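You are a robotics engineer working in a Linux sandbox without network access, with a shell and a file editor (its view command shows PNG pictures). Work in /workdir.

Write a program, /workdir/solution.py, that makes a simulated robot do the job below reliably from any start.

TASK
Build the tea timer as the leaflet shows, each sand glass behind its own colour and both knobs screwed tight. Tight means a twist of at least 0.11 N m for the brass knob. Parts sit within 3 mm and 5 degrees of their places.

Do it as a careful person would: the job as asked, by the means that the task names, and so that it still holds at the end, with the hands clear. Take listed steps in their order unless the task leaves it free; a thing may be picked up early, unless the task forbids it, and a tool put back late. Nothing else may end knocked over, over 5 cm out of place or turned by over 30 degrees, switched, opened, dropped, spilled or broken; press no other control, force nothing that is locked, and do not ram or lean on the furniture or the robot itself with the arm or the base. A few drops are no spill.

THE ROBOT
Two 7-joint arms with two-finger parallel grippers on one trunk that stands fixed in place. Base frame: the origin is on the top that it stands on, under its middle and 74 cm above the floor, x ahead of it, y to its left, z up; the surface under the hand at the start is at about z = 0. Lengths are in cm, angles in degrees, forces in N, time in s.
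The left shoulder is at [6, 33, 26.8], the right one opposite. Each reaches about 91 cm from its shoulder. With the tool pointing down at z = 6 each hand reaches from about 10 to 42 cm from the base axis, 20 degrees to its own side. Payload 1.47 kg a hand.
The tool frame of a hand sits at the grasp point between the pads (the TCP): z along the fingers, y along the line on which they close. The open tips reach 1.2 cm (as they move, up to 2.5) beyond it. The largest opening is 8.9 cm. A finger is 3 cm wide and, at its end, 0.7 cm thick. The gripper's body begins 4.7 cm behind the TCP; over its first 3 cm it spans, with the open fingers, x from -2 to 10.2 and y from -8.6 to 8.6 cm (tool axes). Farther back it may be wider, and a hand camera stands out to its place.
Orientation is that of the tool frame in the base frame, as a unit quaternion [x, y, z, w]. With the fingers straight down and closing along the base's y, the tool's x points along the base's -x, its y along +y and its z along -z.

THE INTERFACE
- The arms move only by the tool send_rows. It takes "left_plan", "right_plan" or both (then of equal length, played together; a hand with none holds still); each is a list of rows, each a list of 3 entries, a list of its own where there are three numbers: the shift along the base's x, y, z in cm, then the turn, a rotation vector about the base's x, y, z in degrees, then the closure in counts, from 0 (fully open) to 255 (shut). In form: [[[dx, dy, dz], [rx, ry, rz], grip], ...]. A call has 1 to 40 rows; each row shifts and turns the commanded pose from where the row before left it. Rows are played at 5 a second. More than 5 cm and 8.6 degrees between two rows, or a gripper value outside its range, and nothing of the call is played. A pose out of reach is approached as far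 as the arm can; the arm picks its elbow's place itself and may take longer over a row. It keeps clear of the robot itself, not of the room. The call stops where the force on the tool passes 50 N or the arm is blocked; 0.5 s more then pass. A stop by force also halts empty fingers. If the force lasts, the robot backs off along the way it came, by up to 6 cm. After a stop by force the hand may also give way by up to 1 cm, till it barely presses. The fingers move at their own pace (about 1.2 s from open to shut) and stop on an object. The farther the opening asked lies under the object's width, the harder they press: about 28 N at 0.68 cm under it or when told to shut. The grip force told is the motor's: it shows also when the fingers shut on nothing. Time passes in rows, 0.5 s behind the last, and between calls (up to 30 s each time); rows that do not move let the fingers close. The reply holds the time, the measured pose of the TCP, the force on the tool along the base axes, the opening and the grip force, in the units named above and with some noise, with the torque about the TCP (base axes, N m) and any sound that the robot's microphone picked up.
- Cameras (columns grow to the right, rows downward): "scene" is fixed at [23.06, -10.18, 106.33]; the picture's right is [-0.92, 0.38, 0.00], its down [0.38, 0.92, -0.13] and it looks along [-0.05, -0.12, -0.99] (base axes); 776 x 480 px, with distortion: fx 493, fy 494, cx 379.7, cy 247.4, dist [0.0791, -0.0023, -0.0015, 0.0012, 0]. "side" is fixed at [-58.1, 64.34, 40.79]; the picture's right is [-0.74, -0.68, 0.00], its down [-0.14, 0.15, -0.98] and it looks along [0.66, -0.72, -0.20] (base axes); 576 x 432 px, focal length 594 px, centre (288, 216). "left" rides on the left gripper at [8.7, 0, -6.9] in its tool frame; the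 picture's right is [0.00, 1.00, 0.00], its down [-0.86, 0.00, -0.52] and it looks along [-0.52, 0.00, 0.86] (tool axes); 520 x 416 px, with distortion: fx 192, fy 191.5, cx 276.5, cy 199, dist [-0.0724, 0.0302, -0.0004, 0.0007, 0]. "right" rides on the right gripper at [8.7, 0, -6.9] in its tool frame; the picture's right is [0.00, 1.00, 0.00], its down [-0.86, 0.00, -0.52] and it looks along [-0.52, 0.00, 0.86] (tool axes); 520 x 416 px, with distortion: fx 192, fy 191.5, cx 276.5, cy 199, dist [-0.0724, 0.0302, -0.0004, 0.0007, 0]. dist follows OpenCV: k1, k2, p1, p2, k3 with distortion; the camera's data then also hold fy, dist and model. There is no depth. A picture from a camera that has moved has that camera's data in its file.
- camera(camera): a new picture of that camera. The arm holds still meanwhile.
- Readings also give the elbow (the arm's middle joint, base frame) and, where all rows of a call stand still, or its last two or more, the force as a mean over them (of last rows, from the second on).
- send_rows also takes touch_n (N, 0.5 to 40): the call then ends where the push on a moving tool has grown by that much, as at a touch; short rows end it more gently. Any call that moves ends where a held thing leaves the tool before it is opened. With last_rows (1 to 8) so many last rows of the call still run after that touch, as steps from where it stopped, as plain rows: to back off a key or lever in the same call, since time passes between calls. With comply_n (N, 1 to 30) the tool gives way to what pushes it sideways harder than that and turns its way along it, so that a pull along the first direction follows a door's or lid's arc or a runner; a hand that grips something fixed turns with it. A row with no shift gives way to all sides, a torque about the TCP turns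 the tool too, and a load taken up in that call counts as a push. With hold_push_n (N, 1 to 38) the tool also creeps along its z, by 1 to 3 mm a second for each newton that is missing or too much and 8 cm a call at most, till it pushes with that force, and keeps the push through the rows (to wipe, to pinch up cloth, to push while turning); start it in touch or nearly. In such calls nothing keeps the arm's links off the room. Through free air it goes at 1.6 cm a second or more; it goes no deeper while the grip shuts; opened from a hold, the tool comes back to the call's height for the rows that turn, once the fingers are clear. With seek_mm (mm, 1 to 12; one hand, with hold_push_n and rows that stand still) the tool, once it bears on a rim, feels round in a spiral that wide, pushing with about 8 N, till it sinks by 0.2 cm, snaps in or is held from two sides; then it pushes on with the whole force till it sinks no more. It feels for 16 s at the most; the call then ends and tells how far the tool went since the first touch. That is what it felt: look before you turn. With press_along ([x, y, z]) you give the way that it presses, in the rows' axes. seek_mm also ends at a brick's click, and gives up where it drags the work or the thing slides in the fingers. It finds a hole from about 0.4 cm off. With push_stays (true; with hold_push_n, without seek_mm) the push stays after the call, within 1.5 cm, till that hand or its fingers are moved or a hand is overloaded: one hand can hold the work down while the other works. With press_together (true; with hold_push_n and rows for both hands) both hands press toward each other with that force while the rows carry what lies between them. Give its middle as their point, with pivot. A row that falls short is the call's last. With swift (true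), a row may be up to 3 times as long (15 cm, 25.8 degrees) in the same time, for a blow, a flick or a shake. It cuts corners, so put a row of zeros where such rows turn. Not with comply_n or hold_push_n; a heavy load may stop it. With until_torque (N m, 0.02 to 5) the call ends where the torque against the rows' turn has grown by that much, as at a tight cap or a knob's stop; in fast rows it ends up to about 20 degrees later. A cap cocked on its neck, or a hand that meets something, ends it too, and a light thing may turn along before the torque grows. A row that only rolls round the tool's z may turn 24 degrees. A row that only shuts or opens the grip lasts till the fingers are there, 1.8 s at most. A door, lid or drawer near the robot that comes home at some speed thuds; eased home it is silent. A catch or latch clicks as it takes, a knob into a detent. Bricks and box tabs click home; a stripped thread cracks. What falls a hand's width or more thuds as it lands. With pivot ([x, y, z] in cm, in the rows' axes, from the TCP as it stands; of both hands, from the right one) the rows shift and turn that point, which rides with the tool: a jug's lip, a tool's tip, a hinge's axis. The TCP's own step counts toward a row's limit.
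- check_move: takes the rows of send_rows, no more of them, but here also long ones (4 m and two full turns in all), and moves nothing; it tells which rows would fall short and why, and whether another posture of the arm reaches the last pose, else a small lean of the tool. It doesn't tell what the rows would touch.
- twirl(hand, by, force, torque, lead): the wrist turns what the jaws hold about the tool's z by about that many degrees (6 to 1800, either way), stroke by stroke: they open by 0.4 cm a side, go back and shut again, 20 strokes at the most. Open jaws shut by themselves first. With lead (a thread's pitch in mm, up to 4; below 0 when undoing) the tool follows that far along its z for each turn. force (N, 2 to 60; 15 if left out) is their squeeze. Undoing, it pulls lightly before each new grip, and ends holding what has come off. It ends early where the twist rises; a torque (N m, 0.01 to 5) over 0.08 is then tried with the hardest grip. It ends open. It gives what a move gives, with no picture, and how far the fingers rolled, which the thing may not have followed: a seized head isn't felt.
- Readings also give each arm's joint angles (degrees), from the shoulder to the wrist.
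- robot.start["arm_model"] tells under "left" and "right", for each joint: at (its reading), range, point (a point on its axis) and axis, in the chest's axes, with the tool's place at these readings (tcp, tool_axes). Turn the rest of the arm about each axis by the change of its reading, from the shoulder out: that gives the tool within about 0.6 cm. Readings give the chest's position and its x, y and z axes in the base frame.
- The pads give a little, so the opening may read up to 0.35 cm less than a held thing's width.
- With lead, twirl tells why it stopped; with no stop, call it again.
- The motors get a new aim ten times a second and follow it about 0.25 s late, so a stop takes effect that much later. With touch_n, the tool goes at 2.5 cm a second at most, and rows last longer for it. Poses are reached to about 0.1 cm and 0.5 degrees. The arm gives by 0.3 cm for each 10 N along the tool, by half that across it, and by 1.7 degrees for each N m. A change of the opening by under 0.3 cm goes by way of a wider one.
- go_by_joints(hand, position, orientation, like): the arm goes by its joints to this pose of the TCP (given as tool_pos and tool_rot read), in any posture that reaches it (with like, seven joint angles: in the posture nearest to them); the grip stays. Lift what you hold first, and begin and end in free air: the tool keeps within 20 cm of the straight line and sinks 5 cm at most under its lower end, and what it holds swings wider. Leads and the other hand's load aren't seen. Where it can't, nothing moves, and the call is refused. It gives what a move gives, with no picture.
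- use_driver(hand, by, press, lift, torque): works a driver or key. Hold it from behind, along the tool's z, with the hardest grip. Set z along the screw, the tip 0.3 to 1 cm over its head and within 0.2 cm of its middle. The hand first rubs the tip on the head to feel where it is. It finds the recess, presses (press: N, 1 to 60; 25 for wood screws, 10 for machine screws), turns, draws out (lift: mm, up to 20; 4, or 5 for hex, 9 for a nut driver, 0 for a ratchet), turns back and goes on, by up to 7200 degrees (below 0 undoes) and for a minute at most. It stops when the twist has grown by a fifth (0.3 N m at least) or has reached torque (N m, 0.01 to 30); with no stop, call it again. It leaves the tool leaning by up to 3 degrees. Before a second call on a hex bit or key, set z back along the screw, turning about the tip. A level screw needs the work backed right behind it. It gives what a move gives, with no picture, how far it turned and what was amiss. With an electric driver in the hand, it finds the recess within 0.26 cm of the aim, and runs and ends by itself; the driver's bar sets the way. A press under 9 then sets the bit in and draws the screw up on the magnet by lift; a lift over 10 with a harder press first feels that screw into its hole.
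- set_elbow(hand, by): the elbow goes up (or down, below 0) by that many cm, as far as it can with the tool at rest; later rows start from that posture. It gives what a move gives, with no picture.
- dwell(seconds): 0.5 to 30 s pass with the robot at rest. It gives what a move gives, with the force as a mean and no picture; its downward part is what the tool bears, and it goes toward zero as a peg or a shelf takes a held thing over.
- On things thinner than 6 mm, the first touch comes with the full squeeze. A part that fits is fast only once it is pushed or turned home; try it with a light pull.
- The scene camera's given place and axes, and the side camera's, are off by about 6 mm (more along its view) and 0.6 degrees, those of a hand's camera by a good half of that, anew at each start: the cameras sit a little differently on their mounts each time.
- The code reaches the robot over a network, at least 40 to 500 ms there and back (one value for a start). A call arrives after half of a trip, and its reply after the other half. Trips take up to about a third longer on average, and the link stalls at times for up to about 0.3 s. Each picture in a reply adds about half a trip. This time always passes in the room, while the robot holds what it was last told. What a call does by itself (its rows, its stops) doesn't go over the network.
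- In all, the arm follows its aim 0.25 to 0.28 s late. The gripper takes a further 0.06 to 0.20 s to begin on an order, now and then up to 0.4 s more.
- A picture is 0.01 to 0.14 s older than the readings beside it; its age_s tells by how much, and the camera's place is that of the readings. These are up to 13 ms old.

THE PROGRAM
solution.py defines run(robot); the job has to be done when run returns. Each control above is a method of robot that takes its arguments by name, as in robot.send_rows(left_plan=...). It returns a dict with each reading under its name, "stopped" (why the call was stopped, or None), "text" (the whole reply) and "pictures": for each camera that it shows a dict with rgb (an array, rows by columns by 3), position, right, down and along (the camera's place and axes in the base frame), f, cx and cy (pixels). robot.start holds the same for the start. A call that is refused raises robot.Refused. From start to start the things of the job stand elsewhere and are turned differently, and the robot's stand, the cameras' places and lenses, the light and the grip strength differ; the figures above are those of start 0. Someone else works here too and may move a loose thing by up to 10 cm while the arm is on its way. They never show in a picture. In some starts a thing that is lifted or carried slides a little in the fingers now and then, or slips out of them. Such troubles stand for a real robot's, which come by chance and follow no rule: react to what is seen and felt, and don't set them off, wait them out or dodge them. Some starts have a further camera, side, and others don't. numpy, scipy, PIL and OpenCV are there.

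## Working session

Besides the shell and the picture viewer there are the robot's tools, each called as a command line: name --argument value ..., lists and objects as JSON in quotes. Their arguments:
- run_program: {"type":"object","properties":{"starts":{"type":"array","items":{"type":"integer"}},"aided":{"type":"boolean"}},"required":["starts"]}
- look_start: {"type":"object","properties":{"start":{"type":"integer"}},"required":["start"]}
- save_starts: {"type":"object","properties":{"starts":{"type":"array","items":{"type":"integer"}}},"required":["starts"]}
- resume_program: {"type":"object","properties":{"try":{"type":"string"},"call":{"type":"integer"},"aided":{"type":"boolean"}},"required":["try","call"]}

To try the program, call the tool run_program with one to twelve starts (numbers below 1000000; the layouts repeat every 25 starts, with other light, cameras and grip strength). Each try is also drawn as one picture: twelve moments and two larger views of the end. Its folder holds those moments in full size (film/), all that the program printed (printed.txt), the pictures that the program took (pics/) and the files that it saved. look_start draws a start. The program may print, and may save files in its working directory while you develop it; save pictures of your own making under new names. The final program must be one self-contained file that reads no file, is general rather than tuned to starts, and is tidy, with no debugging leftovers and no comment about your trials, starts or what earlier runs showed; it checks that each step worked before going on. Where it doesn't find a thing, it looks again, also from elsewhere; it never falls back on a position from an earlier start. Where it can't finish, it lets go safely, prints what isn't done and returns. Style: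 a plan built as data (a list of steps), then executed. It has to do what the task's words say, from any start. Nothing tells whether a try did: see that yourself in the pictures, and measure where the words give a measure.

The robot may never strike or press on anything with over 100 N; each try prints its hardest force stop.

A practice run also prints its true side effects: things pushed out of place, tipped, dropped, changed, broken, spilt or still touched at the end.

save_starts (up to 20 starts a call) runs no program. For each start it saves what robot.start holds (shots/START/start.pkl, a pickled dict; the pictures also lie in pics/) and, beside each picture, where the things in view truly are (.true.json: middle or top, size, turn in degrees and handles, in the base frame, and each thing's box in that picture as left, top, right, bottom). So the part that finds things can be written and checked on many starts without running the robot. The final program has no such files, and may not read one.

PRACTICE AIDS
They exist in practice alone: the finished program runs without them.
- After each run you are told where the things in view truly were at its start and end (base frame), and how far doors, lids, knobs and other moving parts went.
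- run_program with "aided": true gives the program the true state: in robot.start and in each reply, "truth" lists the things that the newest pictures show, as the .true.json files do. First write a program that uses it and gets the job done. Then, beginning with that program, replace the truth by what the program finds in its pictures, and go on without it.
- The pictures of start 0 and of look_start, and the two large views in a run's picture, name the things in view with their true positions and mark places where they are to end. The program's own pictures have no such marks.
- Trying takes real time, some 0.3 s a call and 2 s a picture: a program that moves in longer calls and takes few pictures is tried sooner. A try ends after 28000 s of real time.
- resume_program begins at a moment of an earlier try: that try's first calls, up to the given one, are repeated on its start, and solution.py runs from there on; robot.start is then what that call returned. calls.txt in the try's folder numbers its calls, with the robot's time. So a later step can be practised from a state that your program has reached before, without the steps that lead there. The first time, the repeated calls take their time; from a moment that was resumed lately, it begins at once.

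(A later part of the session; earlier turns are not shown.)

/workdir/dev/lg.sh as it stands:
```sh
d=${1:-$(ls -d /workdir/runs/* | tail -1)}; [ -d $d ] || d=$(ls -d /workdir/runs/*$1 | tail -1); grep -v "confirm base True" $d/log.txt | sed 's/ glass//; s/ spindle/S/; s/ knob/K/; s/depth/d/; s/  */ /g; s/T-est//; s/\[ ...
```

```bash
cd /workdir && sh dev/lg.sh
```

```text
9 378s find firstK True [.78 .84] [37.63 -37.11 0.] .00  [-.13 .21 .05] tilt 87
33 404s inspect firstK [37.47 -36.94 .95] .00 .00  [.03 .04 .05] tilt 87
33 404s ===== firstK right lean 0 [0. 0. 2.65] 3.63 [9. -33. -13. 134. -7. 78. 150.] cpu 2
43 416s confirm firstK True [.72 1.] d [.05 -.04] .0  [-.02 .08 .05] tilt 87
55 431s firstK in hand .81 .81 [0. -0. -.07] [-0. 0. 0.]  [-.04 -.2 .12] tilt 89
58 434s firstK in hand .38 .60 [.01 0. .19] [0. 0. -0.]  [-.07 -.21 .02] tilt 89
60 437s firstK tap [0. 0.] d -.01 at [.02 .08]  [-.06 -.15 -.06] tilt 89
62 440s firstK tap [0. -.04] d .00 at [-0. -.02]  [-.06 -.18 -.05] tilt 89
64 443s firstK tap [-.08 0.] d -.02 at [-.12 .08]  [-.07 -.19 -.07] tilt 89
66 446s firstK tap [.08 0.] d -.01 at [.09 .02]  [0. -.18 -.06] tilt 89
68 449s firstK tap [-.08 -.04] d -.01 at [-.07 -.03]  [-.06 -.25 -.06] tilt 89
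70 452s firstK tap [.08 -.08] d -.01 at [.11 -.16]  [-.01 -.18 -.06] tilt 89
72 455s firstK tap [.12 -.04] d -.01 at [.08 -.06]  [-.02 -.2 -.06] tilt 89
74 458s firstK tap [-.16 -.04] d -.04 at [-.23 -.05]  [-.06 -.21 -.09] tilt 89
76 461s firstK tap [.2 0.] d -.01 at [.15 -.01]  [-.06 -.23 -.06] tilt 89
78 464s firstK tap [-.08 -.08] d -.01 at [-.11 -.09]  [-0. -.2 -.06] tilt 89
80 467s firstK tap [-.04 .08] d -.02 at [-0. .2]  [-.08 -.16 -.07] tilt 89
82 470s firstK tap [.2 .08] d .01 at [.26 .02]  [.02 -.21 -.04] tilt 89
84 473s firstK tap [-.08 .04] d -.00 at [-.1 .06]  [-.05 -.17 -.05] tilt 89
86 476s firstK tap [.12 .12] d -.02 at [.11 .08]  [-.05 -.16 -.07] tilt 89
88 479s firstK tap [0. -.12] d -.02 at [.04 -.15]  [-.03 -.15 -.07] tilt 89
90 482s firstK tap [-.24 .08] d -.01 at [-.21 .1]  [-.1 -.17 -.06] tilt 89
92 484s firstK tap [-.08 -.12] d -.02 at [-.05 -.15]  [-.04 -.24 -.07] tilt 89
94 487s firstK tap [.24 -.08] d .00 at [.18 -.07]  [0. -.2 -.05] tilt 89
94 487s TROUBLE the firstK doesn't go in
98 492s truth [([21.0, -11.7, 28.1], 89), ([26.5, -44.4, 1.9], 0)]
103 495s firstK in hand .69 .77 [-0. 0. -.21] [0. -0. -0.]  [-.02 -.22 -.01] tilt 89
106 498s firstK in hand .54 .62 [0. 0. .39] [0. 0. -0.]  [-.02 -.26 .22] tilt 89
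108 502s firstK tap [0. 0.] d .18 at [-.08 .06]  [-.05 -.18 .13] tilt 89
113 508s firstK caught [.13 .07]  [-.04 -.22 .14] tilt 89
115 512s firstK tap [.04 0.] d .20 at [-.02 .02]  [-.01 -.23 .15] tilt 89
120 519s firstK caught [-.02 -.4]  [-.04 -.22 .16] tilt 89
122 522s firstK tap [.08 0.] d .19 at [.04 .01]  [.01 -.17 .14] tilt 89
127 529s firstK caught [.23 -.11]  [-.04 -.22 .16] tilt 89
129 533s firstK tap [0. -.08] d .21 at [-.03 -.05]  [-.04 -.25 .16] tilt 89
134 539s firstK caught [-.1 -.14]  [0. -.19 .15] tilt 89
136 543s firstK tap [.12 0.] d .19 at [.09 -.02]  [-.06 -.22 .14] tilt 89
141 550s firstK caught [.11 .11]  [-.02 -.22 .12] tilt 89
143 553s firstK tap [-.16 -.04] d .19 at [-.12 -.09]  [-.01 -.24 .14] tilt 89
148 560s firstK caught [-.01 .07]  [0. -.25 .14] tilt 89
150 563s firstK tap [.16 .04] d .19 at [.2 -.04]  [-.03 -.22 .14] tilt 89
155 570s firstK caught [-.26 .01]  [-.04 -.25 .11] tilt 89
157 574s firstK tap [.08 .12] d .19 at [.16 .03]  [0. -.25 .14] tilt 89
162 580s firstK caught [.02 .17]  [.01 -.17 .13] tilt 89
164 584s firstK tap [-.16 .04] d .20 at [-.08 .01]  [0. -.19 .15] tilt 89
169 590s firstK caught [-.44 -.32]  [-.06 -.22 .16] tilt 89
171 593s firstK tap [.04 -.12] d .22 at [.12 -.28]  [.01 -.22 .17] tilt 89
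176 600s firstK caught [.23 .27]  [-.05 -.15 .14] tilt 89
178 604s firstK tap [.04 .12] d .18 at [.12 -.03]  [-.04 -.2 .13] tilt 89
183 610s firstK caught [.01 -.15]  [-.01 -.15 .16] tilt 89
185 614s firstK tap [-.2 .04] d .19 at [-.08 -.11]  [.02 -.2 .14] tilt 89
190 620s firstK caught [-.12 -.11]  [-.01 -.23 .11] tilt 89
192 624s firstK tap [-.2 .04] d .19 at [-.08 -.07]  [-.02 -.2 .14] tilt 89
197 631s firstK caught [.11 -.06]  [-.02 -.22 .15] tilt 89
199 634s firstK tap [.04 .12] d .21 at [.13 .01]  [-.08 -.18 .16] tilt 89
204 641s firstK caught [-.2 .07]  [-.03 -.28 .22] tilt 89
206 644s firstK tap [-.2 .04] d .18 at [-.15 -.04]  [-.06 -.26 .13] tilt 89
211 651s firstK caught [-.18 0.]  [0. -.18 .13] tilt 89
213 654s firstK tap [.04 .12] d .20 at [.22 -.02]  [-.04 -.2 .15] tilt 89
218 661s firstK caught [.29 .19]  [.02 -.21 .14] tilt 90
220 664s firstK tap [.04 .12] d .20 at [.12 .08]  [-.05 -.19 .15] tilt 89
225 671s firstK caught [-.11 .24]  [-.04 -.19 .14] tilt 89
227 674s firstK tap [-.2 .08] d .15 at [-.21 .02]  [-.03 .08 .1] tilt 90
232 681s firstK caught [.03 -.07]  [-.05 .16 .1] tilt 90
232 681s TROUBLE the firstK doesn't go in
236 685s truth [([21.0, -11.1, 28.2], 90), ([26.5, -44.4, 1.9], 0)]
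241 689s firstK in hand .61 .66 [.01 -0. .21] [-0. 0. 0.]  [.04 .17 .14] tilt 90
244 692s firstK in hand .62 .66 [.01 -0. -.07] [-0. -0. 0.]  [.01 .16 -.06] tilt 90
246 695s firstK tap [0. 0.] d -.08 at [-.1 -.02]  [.01 .11 -.13] tilt 90
248 698s firstK tap [.04 0.] d -.07 at [-.03 .02]  [-.01 .18 -.12] tilt 89
250 701s firstK tap [.08 0.] d -.09 at [.09 -.03]  [.04 .1 -.14] tilt 90
252 704s firstK tap [.04 .04] d -.09 at [.06 .09]  [.02 .18 -.14] tilt 90
254 707s firstK tap [0. -.08] d -.08 at [-.09 -.09]  [-.01 .11 -.13] tilt 90
256 710s firstK tap [.04 -.04] d -.07 at [.01 0.]  [.01 .12 -.12] tilt 90
258 712s firstK tap [.16 0.] d -.07 at [.05 -.06]  [-.03 .16 -.12] tilt 90
260 715s firstK tap [-.12 .08] d -.07 at [-.08 .05]  [.05 .14 -.12] tilt 90
262 718s firstK tap [.2 0.] d -.06 at [.2 .08]  [-.05 .11 -.11] tilt 90
264 721s firstK tap [-.2 .04] d -.08 at [-.2 .1]  [-.01 .12 -.13] tilt 90
266 724s firstK tap [.2 -.04] d -.08 at [.13 -.1]  [.01 .13 -.13] tilt 90
268 727s firstK tap [-.2 -.04] d -.10 at [-.24 -.01]  [-.01 .17 -.15] tilt 90
270 730s firstK tap [-.04 .16] d -.08 at [-.02 .11]  [-.01 .1 -.13] tilt 90
272 732s firstK tap [.2 0.] d -.08 at [.27 -0.]  [.03 .18 -.13] tilt 90
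274 735s firstK tap [0. -.16] d -.08 at [-.06 -.21]  [.01 .13 -.13] tilt 90
276 738s firstK tap [.12 .08] d -.06 at [.1 .08]  [-.06 .11 -.11] tilt 89
278 741s firstK tap [-.2 -.08] d -.09 at [-.23 -.12]  [.01 .17 -.14] tilt 90
280 744s firstK tap [.04 -.16] d -.07 at [-.05 -.19]  [-.01 .15 -.12] tilt 90
280 744s TROUBLE the firstK doesn't go in
284 748s truth [([20.9, -11.3, 28.2], 89), ([26.5, -44.4, 1.9], 0)]
289 752s firstK in hand .70 .70 [0. -0. 0.] [-0. 0. 0.]  [.06 .14 -.06] tilt 90
292 754s firstK in hand .58 .71 [.01 -0. .64] [0. 0. 0.]  [-.04 .14 -.05] tilt 90
294 757s firstK tap [0. 0.] d -.70 at [-.09 .07]  [-.05 .13 -.75] tilt 89
296 760s firstK tap [.04 0.] d .00 at [.1 .03]  [-0. .12 -.05] tilt 89
298 763s firstK tap [0. -.04] d -.01 at [-.02 -.03]  [.05 .2 -.06] tilt 89
300 766s firstK tap [.04 -.04] d .01 at [.01 -.12]  [.04 .12 -.04] tilt 89
302 769s firstK tap [0. .04] d -.01 at [-.04 .02]  [-0. .18 -.06] tilt 89
304 772s firstK tap [.12 -.04] d -.02 at [.11 -.04]  [-.03 .13 -.07] tilt 89
306 775s firstK tap [-.16 -.04] d -.01 at [-.2 -.09]  [-0. .11 -.06] tilt 89
308 778s firstK tap [.04 .08] d .01 at [.04 .1]  [.03 .17 -.04] tilt 89
310 781s firstK tap [-.16 0.] d -.01 at [-.1 -.07]  [-.02 .11 -.06] tilt 89
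312 784s firstK tap [.2 0.] d -.01 at [.18 -.05]  [-.01 .19 -.06] tilt 89
314 787s firstK tap [-.2 .04] d -.03 at [-.18 -.01]  [.02 .14 -.08] tilt 89
316 790s firstK tap [.2 .08] d -.01 at [.19 .12]  [.02 .12 -.06] tilt 89
318 793s firstK tap [-.08 .12] d -.02 at [-.09 .07]  [.05 .14 -.07] tilt 89
320 796s firstK tap [.08 -.12] d .02 at [.14 -.12]  [-.04 .15 -.03] tilt 89
322 799s firstK tap [-.24 .08] d -.01 at [-.23 .03]  [.07 .19 -.06] tilt 89
324 802s firstK tap [0. .16] d .01 at [.04 .15]  [-.02 .17 -.04] tilt 89
326 805s firstK tap [.28 0.] d .02 at [.26 -.01]  [.06 .18 -.03] tilt 89
328 808s firstK tap [-.04 -.16] d -.01 at [-.09 -.16]  [-.02 .12 -.06] tilt 89
328 808s TROUBLE the firstK doesn't go in
332 812s truth [([20.8, -11.2, 28.1], 89), ([26.5, -44.4, 1.9], 0)]
337 816s firstK in hand .72 .73 [0. -0. .09] [-0. -0. -0.]  [.05 .19 .02] tilt 89
340 819s firstK in hand .57 .72 [.01 -0. .7] [0. -0. 0.]  [.02 .17 -.03] tilt 89
342 822s firstK tap [0. 0.] d -.70 at [-.05 .02]  [-.03 .15 -.75] tilt 89
344 825s firstK tap [.04 0.] d .01 at [-.02 .01]  [-.02 .19 -.04] tilt 89
346 828s firstK tap [.08 0.] d .01 at [.02 -.07]  [.06 .12 -.04] tilt 89
348 831s firstK tap [.12 0.] d .00 at [.05 -.05]  [.05 .15 -.05] tilt 89
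350 834s firstK tap [.12 .04] d .01 at [.05 .04]  [.06 .16 -.04] tilt 89
352 837s firstK tap [-.16 0.] d -.00 at [-.16 -.03]  [.01 .14 -.05] tilt 89
354 840s firstK tap [.16 0.] d .02 at [.15 .06]  [.04 .16 -.03] tilt 89
356 843s firstK tap [-.12 .08] d .01 at [-.13 .08]  [0. .18 -.04] tilt 89
358 846s firstK tap [.16 -.04] d .03 at [.14 0.]  [0. .14 -.02] tilt 89
360 849s firstK tap [-.08 -.12] d .03 at [-.06 -.13]  [.02 .13 -.02] tilt 89
362 852s firstK tap [0. .12] d .01 at [.07 .11]  [-.01 .18 -.04] tilt 89
364 855s firstK tap [.2 -.08] d .01 at [.23 -.1]  [.01 .12 -.04] tilt 89
366 858s firstK tap [-.04 .12] d .01 at [-.05 .13]  [-.04 .17 -.04] tilt 89
368 861s firstK tap [-.24 0.] d .03 at [-.31 -.01]  [-.03 .2 -.02] tilt 89
370 864s firstK tap [-.16 -.08] d .01 at [-.21 -.1]  [.07 .19 -.04] tilt 89
372 867s firstK tap [.08 -.16] d .00 at [.06 -.1]  [0. .15 -.05] tilt 89
374 870s firstK tap [.28 .04] d .03 at [.27 .07]  [.05 .18 -.02] tilt 89
376 873s firstK tap [-.2 .08] d .01 at [-.26 .11]  [.06 .16 -.04] tilt 89
376 873s TROUBLE the firstK doesn't go in
380 877s truth [([21.2, -10.9, 28.3], 89), ([26.5, -44.4, 1.9], 0)]
385 881s firstK in hand .72 .72 [-0. -0. .11] [-0. 0. -0.]  [.01 .17 .04] tilt 89
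388 884s firstK in hand .53 .70 [.01 -0. .7] [0. -0. -0.]  [.04 .19 0.] tilt 89
390 886s firstK tap [0. 0.] d -.67 at [-.03 .05]  [-.04 .18 -.72] tilt 89
392 889s firstK tap [.04 -.04] d -.01 at [-.07 -.05]  [-.05 .13 -.06] tilt 89
394 892s firstK tap [.08 0.] d -.01 at [.05 .04]  [-.02 .16 -.06] tilt 89
396 895s firstK tap [.08 -.04] d -.03 at [.03 -.05]  [.06 .13 -.08] tilt 89
398 898s firstK tap [.16 0.] d -.01 at [.11 -.03]  [.05 .21 -.06] tilt 89
400 901s firstK tap [-.12 .04] d -.01 at [-.16 .08]  [.02 .15 -.06] tilt 89
402 904s firstK tap [-.12 -.04] d -.01 at [-.17 -.02]  [.02 .13 -.06] tilt 89
404 907s firstK tap [.16 .04] d -.02 at [.11 .01]  [.01 .21 -.07] tilt 89
406 910s firstK tap [-.04 -.12] d -.01 at [-.14 -.07]  [-.03 .16 -.06] tilt 89
408 913s firstK tap [0. .12] d -.03 at [-.05 .12]  [-.01 .16 -.08] tilt 89
410 916s firstK tap [.2 .04] d -.01 at [.04 .04]  [-.03 .15 -.06] tilt 89
412 919s firstK tap [.2 .04] d -.01 at [.14 .04]  [-.02 .15 -.06] tilt 89
414 922s firstK tap [0. -.12] d -.01 at [-.02 -.11]  [.02 .17 -.06] tilt 89
416 925s firstK tap [.2 -.08] d .01 at [.24 -.07]  [0. .14 -.04] tilt 89
418 928s firstK tap [.08 -.16] d -.04 at [.07 -.1]  [.02 .26 -.09] tilt 89
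420 931s firstK tap [.12 .16] d -.03 at [.1 .19]  [.03 .32 -.08] tilt 89
422 934s firstK tap [-.28 0.] d .06 at [-.3 .01]  [-.03 .3 -.09] tilt 89
424 937s firstK tap [.24 .08] d -.03 at [.24 .03]  [0. .34 -.08] tilt 90
424 937s TROUBLE the firstK doesn't go in
428 941s truth [([21.2, -11.2, 28.2], 89), ([26.5, -44.4, 1.9], 0)]
433 945s firstK in hand .67 .72 [-0. -0. .2] [-0. 0. -0.]  [.04 .27 .01] tilt 90
436 948s firstK in hand .70 .70 [-0. -0. -.03] [0. 0. -0.]  [0. .33 -.26] tilt 90
438 951s firstK tap [0. 0.] d -.24 at [-.01 -.01]  [.04 .32 -.29] tilt 90
440 954s firstK tap [.04 0.] d .00 at [.05 .01]  [.03 .28 -.05] tilt 89
442 957s firstK tap [-.08 0.] d .01 at [-.12 -.03]  [.05 .31 -.04] tilt 90
444 960s firstK tap [.12 0.] d .01 at [.06 .02]  [.02 .29 -.04] tilt 89
446 963s firstK tap [-.08 .08] d -.02 at [-.08 .05]  [-.02 .35 -.07] tilt 89
448 966s firstK tap [.08 -.08] d -.01 at [.05 -.12]  [.06 .27 -.06] tilt 89
450 969s firstK tap [.16 0.] d -.01 at [.14 -.02]  [.07 .27 -.06] tilt 90
452 972s firstK tap [0. .12] d -.00 at [.05 .18]  [.06 .29 -.05] tilt 89
454 975s firstK tap [-.08 -.08] d -.00 at [-.18 -.16]  [.08 .33 -.05] tilt 90
456 978s firstK tap [-.2 .04] d .04 at [-.25 .01]  [0. .28 -.01] tilt 90
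458 981s firstK tap [-.04 -.08] d .00 at [-.11 -.13]  [.06 .31 -.05] tilt 90
460 984s firstK tap [.16 .08] d -.01 at [.07 .09]  [.05 .5 -.06] tilt 90
462 988s firstK tap [-.12 .12] d .17 at [-.26 .16]  [.05 .48 .02] tilt 90
467 994s firstK caught [.15 .02]  [.03 .49 -.01] tilt 90
469 997s firstK tap [.2 .04] d -.02 at [.2 -.05]  [0. .42 -.07] tilt 90
471 1001s firstK tap [-.08 .12] d .03 at [-.11 .12]  [.01 .43 -.02] tilt 90
473 1004s firstK tap [-.04 -.08] d .09 at [-.17 -.08]  [0. .45 .04] tilt 90
475 1007s firstK tap [.2 .08] d -.02 at [.2 .13]  [.02 .44 -.07] tilt 90
477 1010s firstK tap [0. -.08] d -.01 at [.03 -.13]  [.07 .45 -.06] tilt 90
477 1010s TROUBLE the firstK doesn't go in
477 1010s PRINT Stopped: the firstK doesn't go in.
493 1036s PRINT Not done: firstK, second knob.
493 1036s end
```

```bash
cd /workdir && wc -l src/*.py dev/*.py dev/*.sh && cat src/10_geometry.py src/20_kinematics.py src/30_motion.py
```

```text
   142 src/10_geometry.py
   125 src/20_kinematics.py
   273 src/30_motion.py
   174 src/40_shapes.py
   239 src/50_vision.py
   276 src/60_cell.py
   461 src/70_skills.py
    62 src/80_plan.py
     4 dev/a1.py
    14 dev/a10.py
    14 dev/a2.py
     7 dev/a3.py
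    15 dev/a4.py
     8 dev/a5.py
     8 dev/a6.py
    15 dev/a7.py
    11 dev/a8.py
    15 dev/a9.py
  1752 dev/all.py
     5 dev/data.py
   212 dev/e1.py
    39 dev/e2.py
    32 dev/e3.py
     4 dev/ed.py
     4 dev/env.py
    19 dev/exp10.py
     8 dev/exp11.py
    12 dev/exp12.py
    15 dev/exp13.py
    38 dev/exp4.py
    26 dev/exp5.py
    89 dev/exp6.py
    29 dev/exp7.py
    43 dev/exp8.py
   121 dev/exp9.py
    43 dev/fit0.py
    21 dev/fit1.py
    34 dev/kin.py
    39 dev/lib0.py
   348 dev/old_skills.py
     9 dev/reach0.py
     3 dev/res1.py
    11 dev/rv.py
    10 dev/sheet.py
    30 dev/sph.py
     5 dev/st.py
     2 dev/state_x.py
    17 dev/t1.py
    70 dev/trace.py
     7 dev/v1.py
    13 dev/v10.py
    29 dev/v2.py
    10 dev/v3.py
    25 dev/v4.py
    12 dev/v5.py
    38 dev/v6.py
     7 dev/v7.py
    13 dev/v8.py
    21 dev/v9.py
    29 dev/vd.py
    38 dev/vis0.py
    10 dev/zero.py
     1 dev/lg.sh
     1 dev/mk.sh
     1 dev/sum.sh
  5208 total
"""Builds the tea timer: three sand glasses, two spindles, the top bar and two brass knobs.

Lengths are in cm, angles in degrees, forces in N; places are in the robot's base frame.
"""
import math
from collections import Counter, namedtuple
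from contextlib import suppress

import cv2
import numpy as np
from scipy.spatial.transform import Rotation

# ---------------------------------------------------------------------------- geometry

X, Y, Z = np.eye(3)


class Trouble(Exception):
    """A step didn't go as it should."""


class Missing(Trouble):
    """A thing isn't where it was thought to be."""

    def __init__(self, name):
        super().__init__(f"the {name} isn't where it should be")
        self.name = name


def rot_z(angle):
    a = np.radians(np.asarray(angle, float))
    m = np.zeros(a.shape + (3, 3))
    m[..., 0, 0] = m[..., 1, 1] = np.cos(a)
    m[..., 1, 0], m[..., 0, 1], m[..., 2, 2] = np.sin(a), -np.sin(a), 1
    return m


def rot_y(angle):
    a = np.radians(np.asarray(angle, float))
    m = np.zeros(a.shape + (3, 3))
    m[..., 0, 0] = m[..., 2, 2] = np.cos(a)
    m[..., 0, 2], m[..., 2, 0], m[..., 1, 1] = np.sin(a), -np.sin(a), 1
    return m


def rot_vec(vector):
    return cv2.Rodrigues(np.radians(np.asarray(vector, float)))[0]


def turn_of(matrix):
    return Rotation.from_matrix(matrix).as_rotvec(degrees=True)


def wrap(angle):
    return (np.asarray(angle) + 180) % 360 - 180


def norm(vectors):
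    return np.linalg.norm(vectors, axis=-1)


def unit(vectors):
    return vectors / np.maximum(norm(vectors), 1e-9)[..., None]


def heading(vector):
    return math.degrees(math.atan2(vector[1], vector[0]))


def pointing_down(yaw):
    """The tool's axes with the fingers down and the camera's side toward this heading."""
    return rot_z(yaw) @ np.diag([1.0, -1.0, -1.0])


class Pose:
    """A place p and axes r; a @ b chains two poses and a(points) maps points."""

    def __init__(self, p=(0, 0, 0), r=None):
        self.p = np.array(p, float)
        self.r = np.eye(3) if r is None else np.array(r, float)

    def __matmul__(self, other):
        return Pose(self(other.p), self.r @ other.r)

    def __call__(self, points):
        return np.asarray(points, float) @ self.r.T + self.p

    def inv(self):
        return Pose(-self.p @ self.r, self.r.T)

    def shifted(self, by):
        return Pose(self.p + by, self.r)

    def at_height(self, z):
        return Pose([self.p[0], self.p[1], z], self.r)

    @property
    def yaw(self):
        return heading(self.r[:, 0])

    @property
    def tilt(self):
        return math.degrees(math.acos(np.clip(self.r[2, 2], -1, 1)))


def flat_pose(x, y, yaw=0.0, z=0.0):
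    return Pose([x, y, z], rot_z(yaw))


def nudged(pose, change, frame):
    """A pose shifted along and turned about a frame's axes, by six numbers."""
    return frame @ Pose(change[:3], rot_vec(change[3:])) @ frame.inv() @ pose


Box = namedtuple("Box", "pose half rounding")


def box(pose, middle, half, rounding=0.0):
    return Box(pose @ Pose(middle), np.array(half, float), rounding)


def gap_to_boxes(centres, radii, boxes):
    """The least gap between spheres (on the last axis but one) and some boxes."""
    least = np.full(centres.shape[:-2], 99.0)
    for b in boxes:
        out = np.abs((centres - b.pose.p) @ b.pose.r) - b.half
        gap = norm(np.maximum(out, 0)) + np.minimum(out.max(-1), 0) - b.rounding - radii
        least = np.minimum(least, gap.min(-1))
    return least


def gap_between(centres, radii, others, other_radii):
    """The least gap between two sets of spheres."""
    gap = norm(centres[..., :, None, :] - others[..., None, :, :]) - radii[:, None] - other_radii
    return gap.min((-1, -2))


def beads(start, end, radius, count):
    """A row of spheres, each as x, y, z, radius."""
    return [[*point, radius] for point in np.linspace(start, end, count)]


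# ---------------------------------------------------------------------------- the arms' build

SHOULDER = {"left": np.array([6, 33, 26.8]), "right": np.array([6, -33, 26.8])}
JOINT_SIGN = {"left": np.array([-1, 1, -1, 1, -1, 1, -1.0]), "right": np.ones(7)}
JOINT_MIN = np.array([-175, -116, -175, -3, -175, -95, -175.0])
JOINT_MAX = np.array([175, 118, 175, 181, 175, 178, 175.0])
UPPER_ARM = np.array([5.25, 0, 29.3])
FOREARM = np.array([-7.75, 0, 34.25])
WRIST_TO_TCP = np.array([-7.6, 0, 24.68])
FULL_GAP = 8.89
STILL = (0 * X, 0 * X)

COLUMN = np.array(beads([0, 0, -26], [0, 0, -18], 5.8, 4) + beads([0, 0, -15], [0, 0, 0], 4.9, 6))
# Spheres round the moving links: (0 shoulder, 1 elbow or 2 wrist; the joint they follow; spheres).
LINKS = [
    (0, 1, np.array(beads([0, 7.5, 0], [0, 7.5, 9], 5, 3) + beads([0, 3.5, 14], [0, 0, 19], 5, 2))),
    (1, 2, np.array(beads([-3, 0, -5], [0, 0, 0], 4.8, 2))),
    (1, 3, np.array(beads([0, -6.5, 0], [-6, -6, 7], 4.8, 3) + beads([-7.75, -1, 11], [-7.75, 0, 21], 4.5, 3))),
    (2, 4, np.array(beads([0, 2, -9], [0, 5.5, 0], 4, 3))),
    (2, 5, np.array([[0, 0, 0, 4.2]] + beads([-7.6, 0, 0], [-7.6, 0, 9.5], 4.1, 4))),
]
LINK_RADII = np.concatenate([spheres[:, 3] for _, _, spheres in LINKS])
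SHOULDER_SPHERES, FOREARM_SPHERES, WRIST_SPHERES = slice(0, 5), slice(10, 14), slice(13, None)


def chain(hand, joints):
    """For any array of joint readings: shoulder, elbow, wrist and TCP, and the axes after each joint."""
    q = np.asarray(joints, float) * JOINT_SIGN[hand]
    axes = [rot_z(q[..., 0])]
    for i in range(1, 7):
        axes.append(axes[-1] @ (rot_y(q[..., i]) if i % 2 else rot_z(q[..., i] + 180 * (i == 6))))
    elbow = SHOULDER[hand] + axes[2] @ UPPER_ARM
    wrist = elbow + axes[3] @ FOREARM
    return [SHOULDER[hand] + 0 * elbow, elbow, wrist, wrist + axes[5] @ WRIST_TO_TCP], axes


def tool_pose(hand, joints):
    points, axes = chain(hand, joints)
    return Pose(points[3], axes[6])


def postures(hand, pose):
    """The joint readings that reach a pose with the elbow forward, for every few degrees of the last joint."""
    q7 = np.arange(-168, 169, 6.0)
    r6 = pose.r @ rot_z(-180 - q7)
    seen = np.einsum("nji,nj->ni", r6, SHOULDER[hand] - pose.p + r6 @ WRIST_TO_TCP)
    a, b = norm(UPPER_ARM), norm(FOREARM)
    bend = (norm(seen) ** 2 - a * a - b * b) / (2 * a * b)
    q4 = np.degrees(np.arccos(np.clip(bend, -1, 1)) + math.acos(UPPER_ARM @ FOREARM / (a * b)))
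    back = -(FOREARM + rot_y(-q4) @ UPPER_ARM)
    sine = -seen[:, 1] / np.where(np.abs(back[:, 0]) < 1e-6, 1e-6, back[:, 0])
    real = (np.abs(bend) < 1) & (np.abs(sine) <= 1)
    roll = np.degrees(np.arcsin(np.clip(sine, -1, 1)))
    found = []
    for q5 in (roll, wrap(180 - roll)):
        q6 = wrap(np.degrees(np.arctan2(back[:, 0] * np.cos(np.radians(q5)), back[:, 2])
                             - np.arctan2(seen[:, 0], seen[:, 2])))
        r3 = r6 @ rot_y(-q6) @ rot_z(-q5) @ rot_y(-q4)
        q1 = np.degrees(np.arctan2(r3[:, 1, 2], r3[:, 0, 2]))
        q2 = np.degrees(np.arccos(np.clip(r3[:, 2, 2], -1, 1)))
        q3 = np.degrees(np.arctan2(r3[:, 2, 1], -r3[:, 2, 0]))
        found.append(np.stack([q1, q2, q3, q4, q5, q6, q7], 1)[real])
        found.append(np.stack([wrap(q1 + 180), -q2, wrap(q3 + 180), q4, q5, q6, q7], 1)[real])
    joints = np.vstack(found) * JOINT_SIGN[hand]
    return joints[(joint_room(joints) > 0) & (np.abs(joints[:, 2]) < 90)]


def joint_room(joints):
    return np.minimum(joints - JOINT_MIN, JOINT_MAX - joints).min(-1)


def travel_cost(joints, others):
    """A price for the way between postures; turning the wrist over costs extra."""
    change = np.abs(joints - others)
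    return change.max(-1) / 300 + np.round(change[..., 4] / 180)


def follow(hand, joints, places, turns):
    """Where postures end up when their tools move on to nearby poses with the least joint motion."""
    for _ in range(3):
        points, axes = chain(hand, joints)
        columns = []
        for i, at in enumerate((0, 0, 0, 1, 2, 2, 3)):
            axis = axes[i][:, :, 1 if i % 2 else 2] * JOINT_SIGN[hand][i]
            columns.append(np.hstack([np.cross(axis, points[3] - points[at]), 20 * axis]))
        jacobian = np.stack(columns, -1)
        miss = np.hstack([places - points[3], 20 * np.radians(turn_of(turns @ axes[6].swapaxes(1, 2)))])
        square = jacobian @ jacobian.swapaxes(1, 2) + 0.05 * np.eye(6)
        joints = joints + np.degrees(jacobian.swapaxes(1, 2) @ np.linalg.solve(square, miss[..., None]))[..., 0]
    return joints, norm(places - chain(hand, joints)[0][3])


def finger_reach(gap):
    """How far the finger tips stand out beyond the TCP at this opening."""
    return float(np.interp(gap, [0, 2, 4, 5.5, 7, 8.9], [2.4, 2.5, 2.4, 2.2, 1.85, 1.2]))


def hand_spheres(gap):
    """Spheres round the gripper and its camera, in the tool's frame."""
    half, tip = gap / 2, finger_reach(gap)
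    side = beads([-1.15, half + 0.33, tip - 0.35], [1.15, half + 0.33, tip - 0.35], 0.36, 5)
    for up in (1.4, 2.3, 3.2, 4.1):
        side += beads([-0.9, half + 0.63, tip - up], [0.9, half + 0.63, tip - up], 0.65, 3)
    side += beads([0, half + 1.2, tip - 4.9], [0, 4.4 + 0.75 * half, -3.4 - 0.75 * half], 1.0, 4)
    side += [[0, 2.7, -7, 2.5], [0, 0.9, -7, 2.5], [0, 1.7, -10, 3.1], [0, 0.6, -13, 3.6]]
    side += beads([-4.4, 0.6, -8.5], [-4.4, 0.6, -10.5], 1.5, 2)
    side = np.array(side)
    camera = beads([4, 0, -11.8], [7.3, 0, -9.7], 1.0, 3) + [[9.3, 0, -8.2, 2.0]]
    return np.vstack([side, side * [1, -1, 1, 1], camera])


def coarse(spheres):
    """Fewer spheres for checks that keep a margin: the large ones and some of the small."""
    return spheres[(spheres[:, 3] > 0.7) | (np.arange(len(spheres)) % 4 == 0)]


def arm_spheres(hand, joints, at_tool):
    """The centres of the links' spheres and of the spheres given in the tool's frame."""
    points, axes = chain(hand, joints)
    mirror = [1, JOINT_SIGN[hand][0], 1]
    links = [points[at][..., None, :] + (spheres[:, :3] * mirror) @ axes[i].swapaxes(-1, -2)
             for at, i, spheres in LINKS]
    return np.concatenate(links, -2), points[3][..., None, :] + at_tool[:, :3] @ axes[6].swapaxes(-1, -2)


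# ---------------------------------------------------------------------------- moving an arm

SELF_GAP, ARM_GAP, LINK_GAP, TRAVEL_GAP = 2.3, 3.5, 2.0, 2.5
CARRY_HEIGHT, STAGE_HEIGHT, FLIP_HEIGHT = 26.0, 30.0, 38.0
NO_LOAD = np.zeros((0, 4))
MAST = [
    box(Pose(), [0, 0, 0], [0, 0, 3.5], 4.9),
    box(Pose(), [-2.5, 0, 10], [9.2, 2.4, 0.9], 0.5),
    box(Pose([0, 0, 10], rot_y(-10)), [0, 0, 30], [0, 0, 30], 2.3),
    box(Pose(), [-11, 0, 76], [2, 4, 3], 5.0),
]

# A way to act at a spot: the tool's pose there, what that choice costs, and a note for the chooser.
Option = namedtuple("Option", "pose cost note", defaults=(0.0, None))
# How an arm gets to an option: by its joints to a roomy stage, and from there by straight moves.
Stance = namedtuple("Stance", "cost option stage joints")


class Arm:
    """One arm: its readings, the pose it was last told, and moves that keep clear of the room."""

    def __init__(self, cell, hand):
        self.cell, self.hand = cell, hand
        self.aim = self.pose
        self.closure = 0
        self.load = NO_LOAD
        self.random = np.random.default_rng(0)

    def reading(self, name):
        return np.array(self.cell.readings[f"{self.hand}_{name}"], float)

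    @property
    def pose(self):
        return Pose(self.reading("tool_pos"), Rotation.from_quat(self.reading("tool_rot")).as_matrix())

    @property
    def joints(self):
        return self.reading("joint angles")

    @property
    def gap(self):
        return float(self.reading("finger_gap"))

    @property
    def other(self):
        return self.cell.arms["left" if self.hand == "right" else "right"]

    def spheres(self, joints):
        """Centres and radii of spheres round the whole arm in a posture."""
        hand = coarse(hand_spheres(FULL_GAP))
        links, at_tool = arm_spheres(self.hand, joints, hand)
        return (np.vstack([COLUMN[:, :3] + SHOULDER[self.hand], links, at_tool]),
                np.concatenate([COLUMN[:, 3], LINK_RADII, hand[:, 3]]))

    def rest_joints(self):
        """The posture in which this arm waits while the other one works."""
        room = self.cell.walls()[1 if self.hand == "left" else 2] - 12 - abs(SHOULDER[self.hand][1])
        outward = min(math.degrees(math.asin(np.clip(room / 32, 0, 1))), 45)
        return np.array([-outward, -33, 0, 124, 0, 89, -outward])

    # ---- straight moves

    def send(self, rows, **options):
        plan = [[list(map(float, shift)), list(map(float, turn)), self.closure] for shift, turn in rows]
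        return self.cell.call("send_rows", **{f"{self.hand}_plan": plan}, **options)

    def rows(self, goals, step, turn_step, start=None):
        rows, at = [], start or self.aim
        for goal in goals:
            shift, turn = goal.p - at.p, turn_of(goal.r @ at.r.T)
            count = math.ceil(max(norm(shift) / step, norm(turn) / turn_step) - 1e-3)
            rows += [(shift / count, turn / count) for _ in range(count)]
            at = goal
        return rows

    def move(self, *goals, step=3.0, turn_step=8.0, **options):
        """Moves the tool straight through the goals; tells whether a touch or twist ended the move."""
        rows = self.rows(goals, step, turn_step)
        line = [self.aim, *goals][-2:]
        for first in range(0, len(rows), 40):
            reply = self.send(rows[first:first + 40], **options)
            if reply["stopped"] or "out of reach" in reply["text"]:
                self.aim = self.pose
                if "asked" not in (reply["stopped"] or ""):
                    raise Trouble(f"the {self.hand} arm's move ended early: {reply['stopped'] or 'out of reach'}")
                along = unit(line[1].p - line[0].p)
                on_line = line[0].p + along * (along @ (self.aim.p - line[0].p))
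                if norm(turn_of(line[0].r @ line[1].r.T)) < 0.1:
                    self.aim = Pose(on_line, line[1].r)
                return True
        self.aim = goals[-1]
        return False

    def true_up(self):
        """Brings the aim nearer to where the tool really is; for use in free air."""
        self.aim = self.aim.shifted(0.3 * (self.pose.p - self.aim.p))

    def can_move(self, *goals):
        plan = [[shift.tolist(), turn.tolist(), self.closure] for shift, turn in self.rows(goals, 100, 90)]
        return not plan or "fall short" not in self.cell.call("check_move", **{f"{self.hand}_plan": plan})["text"]

    def set_gap(self, gap):
        closure = int(np.clip(round(255 * (1 - gap / FULL_GAP)), 0, 255))
        if closure != self.closure or (closure < 255 and abs(self.gap - gap) > 0.3):
            self.closure = closure
            self.send([STILL])

    def force(self):
        """The mean force on the resting tool."""
        self.send([STILL] * 4)
        return self.reading("mean force")

    # ---- clearance

    def gaps(self, joints, hand, boxes, other):
        """The room that postures leave: to the robot itself, links to things, hand to things, other arm, walls."""
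        links, at_tool = arm_spheres(self.hand, joints, hand)
        whole, radii = np.concatenate([links, at_tool], -2), np.concatenate([LINK_RADII, hand[:, 3]])
        far, far_radii = whole[..., WRIST_SPHERES, :], radii[WRIST_SPHERES]
        own = [gap_between(far, far_radii, COLUMN[:, :3] + at, COLUMN[:, 3]) for at in SHOULDER.values()]
        own.append(gap_between(far, far_radii, links[..., SHOULDER_SPHERES, :], LINK_RADII[SHOULDER_SPHERES]))
        own.append(gap_between(at_tool, hand[:, 3], links[..., FOREARM_SPHERES, :], LINK_RADII[FOREARM_SPHERES]))
        walls = self.cell.walls() - whole @ np.array([X, Y, -Y]).T - radii[:, None]
        return np.stack([np.min(own, 0) - SELF_GAP,
                         gap_to_boxes(links, LINK_RADII, boxes + MAST) - LINK_GAP,
                         gap_to_boxes(at_tool, hand[:, 3], boxes + MAST),
                         gap_between(whole, radii, *other) - ARM_GAP,
                         walls.min((-1, -2)) + 2], -1)

    def clear_for(self, goals, skip=()):
        """Through how many of the goals the tool can move straight while the arm keeps clear of the room."""
        hand, boxes = np.vstack([coarse(hand_spheres(self.gap)), self.load]), self.cell.boxes(skip)
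        other, joints = self.other.spheres(self.other.joints), self.joints[None]
        allowed = np.minimum(self.gaps(joints, hand, boxes, other) - 0.1, [0, 0, 1, 0, 0])
        for count, (at, goal) in enumerate(zip([self.aim, *goals], goals)):
            for shift, turn in self.rows([goal], 2, 8, at):
                at = Pose(at.p + shift, rot_vec(turn) @ at.r)
                joints, miss = follow(self.hand, joints, at.p, at.r)
                if (self.gaps(joints, hand, boxes, other) < allowed).any() or joint_room(joints) < 3 or miss > 0.1:
                    return count
        return len(goals)

    def is_clear(self, goal):
        return self.clear_for([goal]) == 1 and self.can_move(goal)

    # ---- choosing a posture

    def stage(self, pose):
        """The nearest pose above this one with room to turn in, away from the shoulders and the mast."""
        p = pose.at_height(max(pose.p[2], STAGE_HEIGHT)).p
        for post, least in ((0 * X, 21), (SHOULDER[self.other.hand], 27), (SHOULDER[self.hand], 25)):
            out = (p - post) * [1, 1, 0]
            p = p + unit(out) * max(least - norm(out), 0)
        return Pose(p, pose.r)

    def stances(self, options, gap, boxes, load=NO_LOAD, roll=0, then=None):
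        """The ways in which this arm can get to the options, cheapest first; then is the posture to follow."""
        hand, other = hand_spheres(gap), self.other.spheres(self.other.rest_joints())
        found = []
        for option in options:
            pose, stage = option.pose, self.stage(option.pose)
            above = pose.at_height(max(pose.p[2], CARRY_HEIGHT)).p
            track = np.vstack([np.linspace(pose.p, above, 21), np.linspace(above, stage.p, 6)[1:]])
            hand_gap = gap_to_boxes(hand[:, :3] @ pose.r.T + track[:, None], hand[:, 3], boxes + MAST).min()
            joints = postures(self.hand, pose) if hand_gap > 0.05 else []
            if not len(joints):
                continue
            cost = self.posture_cost(joints, roll) + travel_cost(joints, self.joints)
            if then is not None:
                cost += 6 * np.round(np.abs(joints[:, 4] - then[4]) / 180)
            order = np.argsort(cost)
            family = np.round(joints[order, 4] / 180)
            order = np.concatenate([order[family == f][:8:2] for f in (-1, 0, 1)])
            joints, cost = joints[order], cost[order]
            worst = np.zeros(len(joints))
            for place in track[::5]:
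                joints, miss = follow(self.hand, joints, place, pose.r)
                gaps = self.gaps(joints, np.vstack([coarse(hand), load]), boxes, other)[:, [0, 1, 3, 4]]
                spare = np.min([gaps.min(1), (joint_room(joints) - 3) / 3, (joints[:, 3] - 40) / 5], 0)
                worst = np.maximum(worst, np.where((spare < 0) | (miss > 0.1), np.inf, np.maximum(2.5 - spare, 0)))
            cost = cost + 1.5 * worst + option.cost + 6 * max(0.0, 0.8 - hand_gap)
            best = int(np.argmin(cost))
            if np.isfinite(cost[best]):
                found.append(Stance(float(cost[best]), option, stage, joints[best]))
        return sorted(found, key=lambda stance: stance.cost)

    def posture_cost(self, joints, roll):
        points, axes = chain(self.hand, joints)
        return (4 * axes[3][:, 2, 1] ** 2 + (joints[:, 2] / 90) ** 2 + 0.7 * (np.abs(joints[:, 4]) > 90)
                + np.maximum(42 - points[1][:, 2], 0) / 5 + np.maximum(np.abs(joints[:, 6]) + roll - 155, 0) / 8)

    # ---- going by the joints

    def route(self, goal):
        """Postures that lead to the goal by straight joint moves with room to spare, or None."""
        start, boxes, other = self.joints, self.cell.boxes(), self.other.spheres(self.other.joints)
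        hand = np.vstack([coarse(hand_spheres(self.gap)), self.load])
        allowed = np.minimum(self.gaps(np.array([start, goal]), hand, boxes, other).min(0) - 0.3,
                             [1, 1, TRAVEL_GAP, 1, 2])

        def clear(a, b):
            steps = np.linspace(a, b, int(np.abs(b - a).max() / 5) + 3)
            return bool((self.gaps(steps, hand, boxes, other) >= allowed).all())

        if clear(start, goal):
            return [goal]
        ends = []
        for joints in (start, goal):
            pose, raised = tool_pose(self.hand, joints), joints[None]
            outward = (pose.p - SHOULDER[self.hand]) * [1, 1, 0]
            shift = max(FLIP_HEIGHT - pose.p[2], 0) * Z + unit(outward) * np.clip(norm(outward), 26, 45) - outward
            for part in np.linspace(0.2, 1, 5):
                raised, _ = follow(self.hand, raised, pose.p + part * shift, pose.r)
            ends.append(raised[0] if joint_room(raised[0]) > 2 and clear(joints, raised[0]) else joints)
        for attempt in range(200):
            via = ends[0] + self.random.uniform(0, 1, 7) * (ends[1] - ends[0])
            via = np.clip(via + self.random.normal(0, attempt / 5, 7), JOINT_MIN + 5, JOINT_MAX - 5)
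            path = [start, *ends, goal] if attempt == 0 else [start, ends[0], via, ends[1], goal]
            if all(clear(a, b) for a, b in zip(path[1:-2], path[2:-1])):
                for i in range(len(path) - 2, 0, -1):
                    if clear(path[i - 1], path[i + 1]):
                        del path[i]
                return path[1:]
        return None

    def swing(self, goal, pose=None):
        """A straight joint move, cut into legs along which the tool keeps near the straight line."""
        steps = np.linspace(self.joints, goal, 15)
        track = chain(self.hand, steps)[0][3]
        if (norm(track - np.linspace(track[0], track[-1], 15)).max() < 14
                and track[:, 2].min() > min(track[0, 2], track[-1, 2]) - 3):
            end = pose or tool_pose(self.hand, goal)
            try:
                reply = self.cell.call("go_by_joints", hand=self.hand, position=end.p.tolist(), like=goal.tolist(),
                                       orientation=Rotation.from_matrix(end.r).as_quat().tolist())
            except self.cell.robot.Refused:
                if np.abs(goal - self.joints).max() < 25:
                    return False
            else:
                self.aim = self.pose if reply["stopped"] or norm(end.p - self.pose.p) > 0.5 else end
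                if reply["stopped"]:
                    raise Trouble(f"the {self.hand} arm was stopped on its way: {reply['stopped']}")
                return np.abs(goal - self.joints).max() < 30
        return self.swing(steps[7]) and self.swing(goal, pose)

    def withdraw(self):
        """Goes straight up, and on to where there is room to turn."""
        above = self.aim.at_height(max(self.aim.p[2], CARRY_HEIGHT))
        self.move(above)
        if norm(self.stage(above).p - above.p) > 0.5 and self.is_clear(self.stage(above)):
            self.move(self.stage(above))

    def travel(self, joints, pose=None):
        """Goes through free air to a posture; tells whether it got there."""
        if np.abs(joints - self.joints).max() < 3 and pose is None:
            return True
        self.withdraw()
        path = self.route(joints)
        return path is not None and all(self.swing(via) for via in path[:-1]) and self.swing(joints, pose)

    def take_up(self, stances):
        """Sends the other arm to rest and goes above the first of the stances that can be had, if any."""
        self.cell.worker = self
        self.other.travel(self.other.rest_joints())
        for stance in stances[:6]:
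            pose = stance.option.pose
            above = pose.at_height(max(pose.p[2], CARRY_HEIGHT))
            if self.travel(stance.joints, stance.stage) and self.can_move(above, pose):
                self.move(above)
                return stance.option
        return None
```

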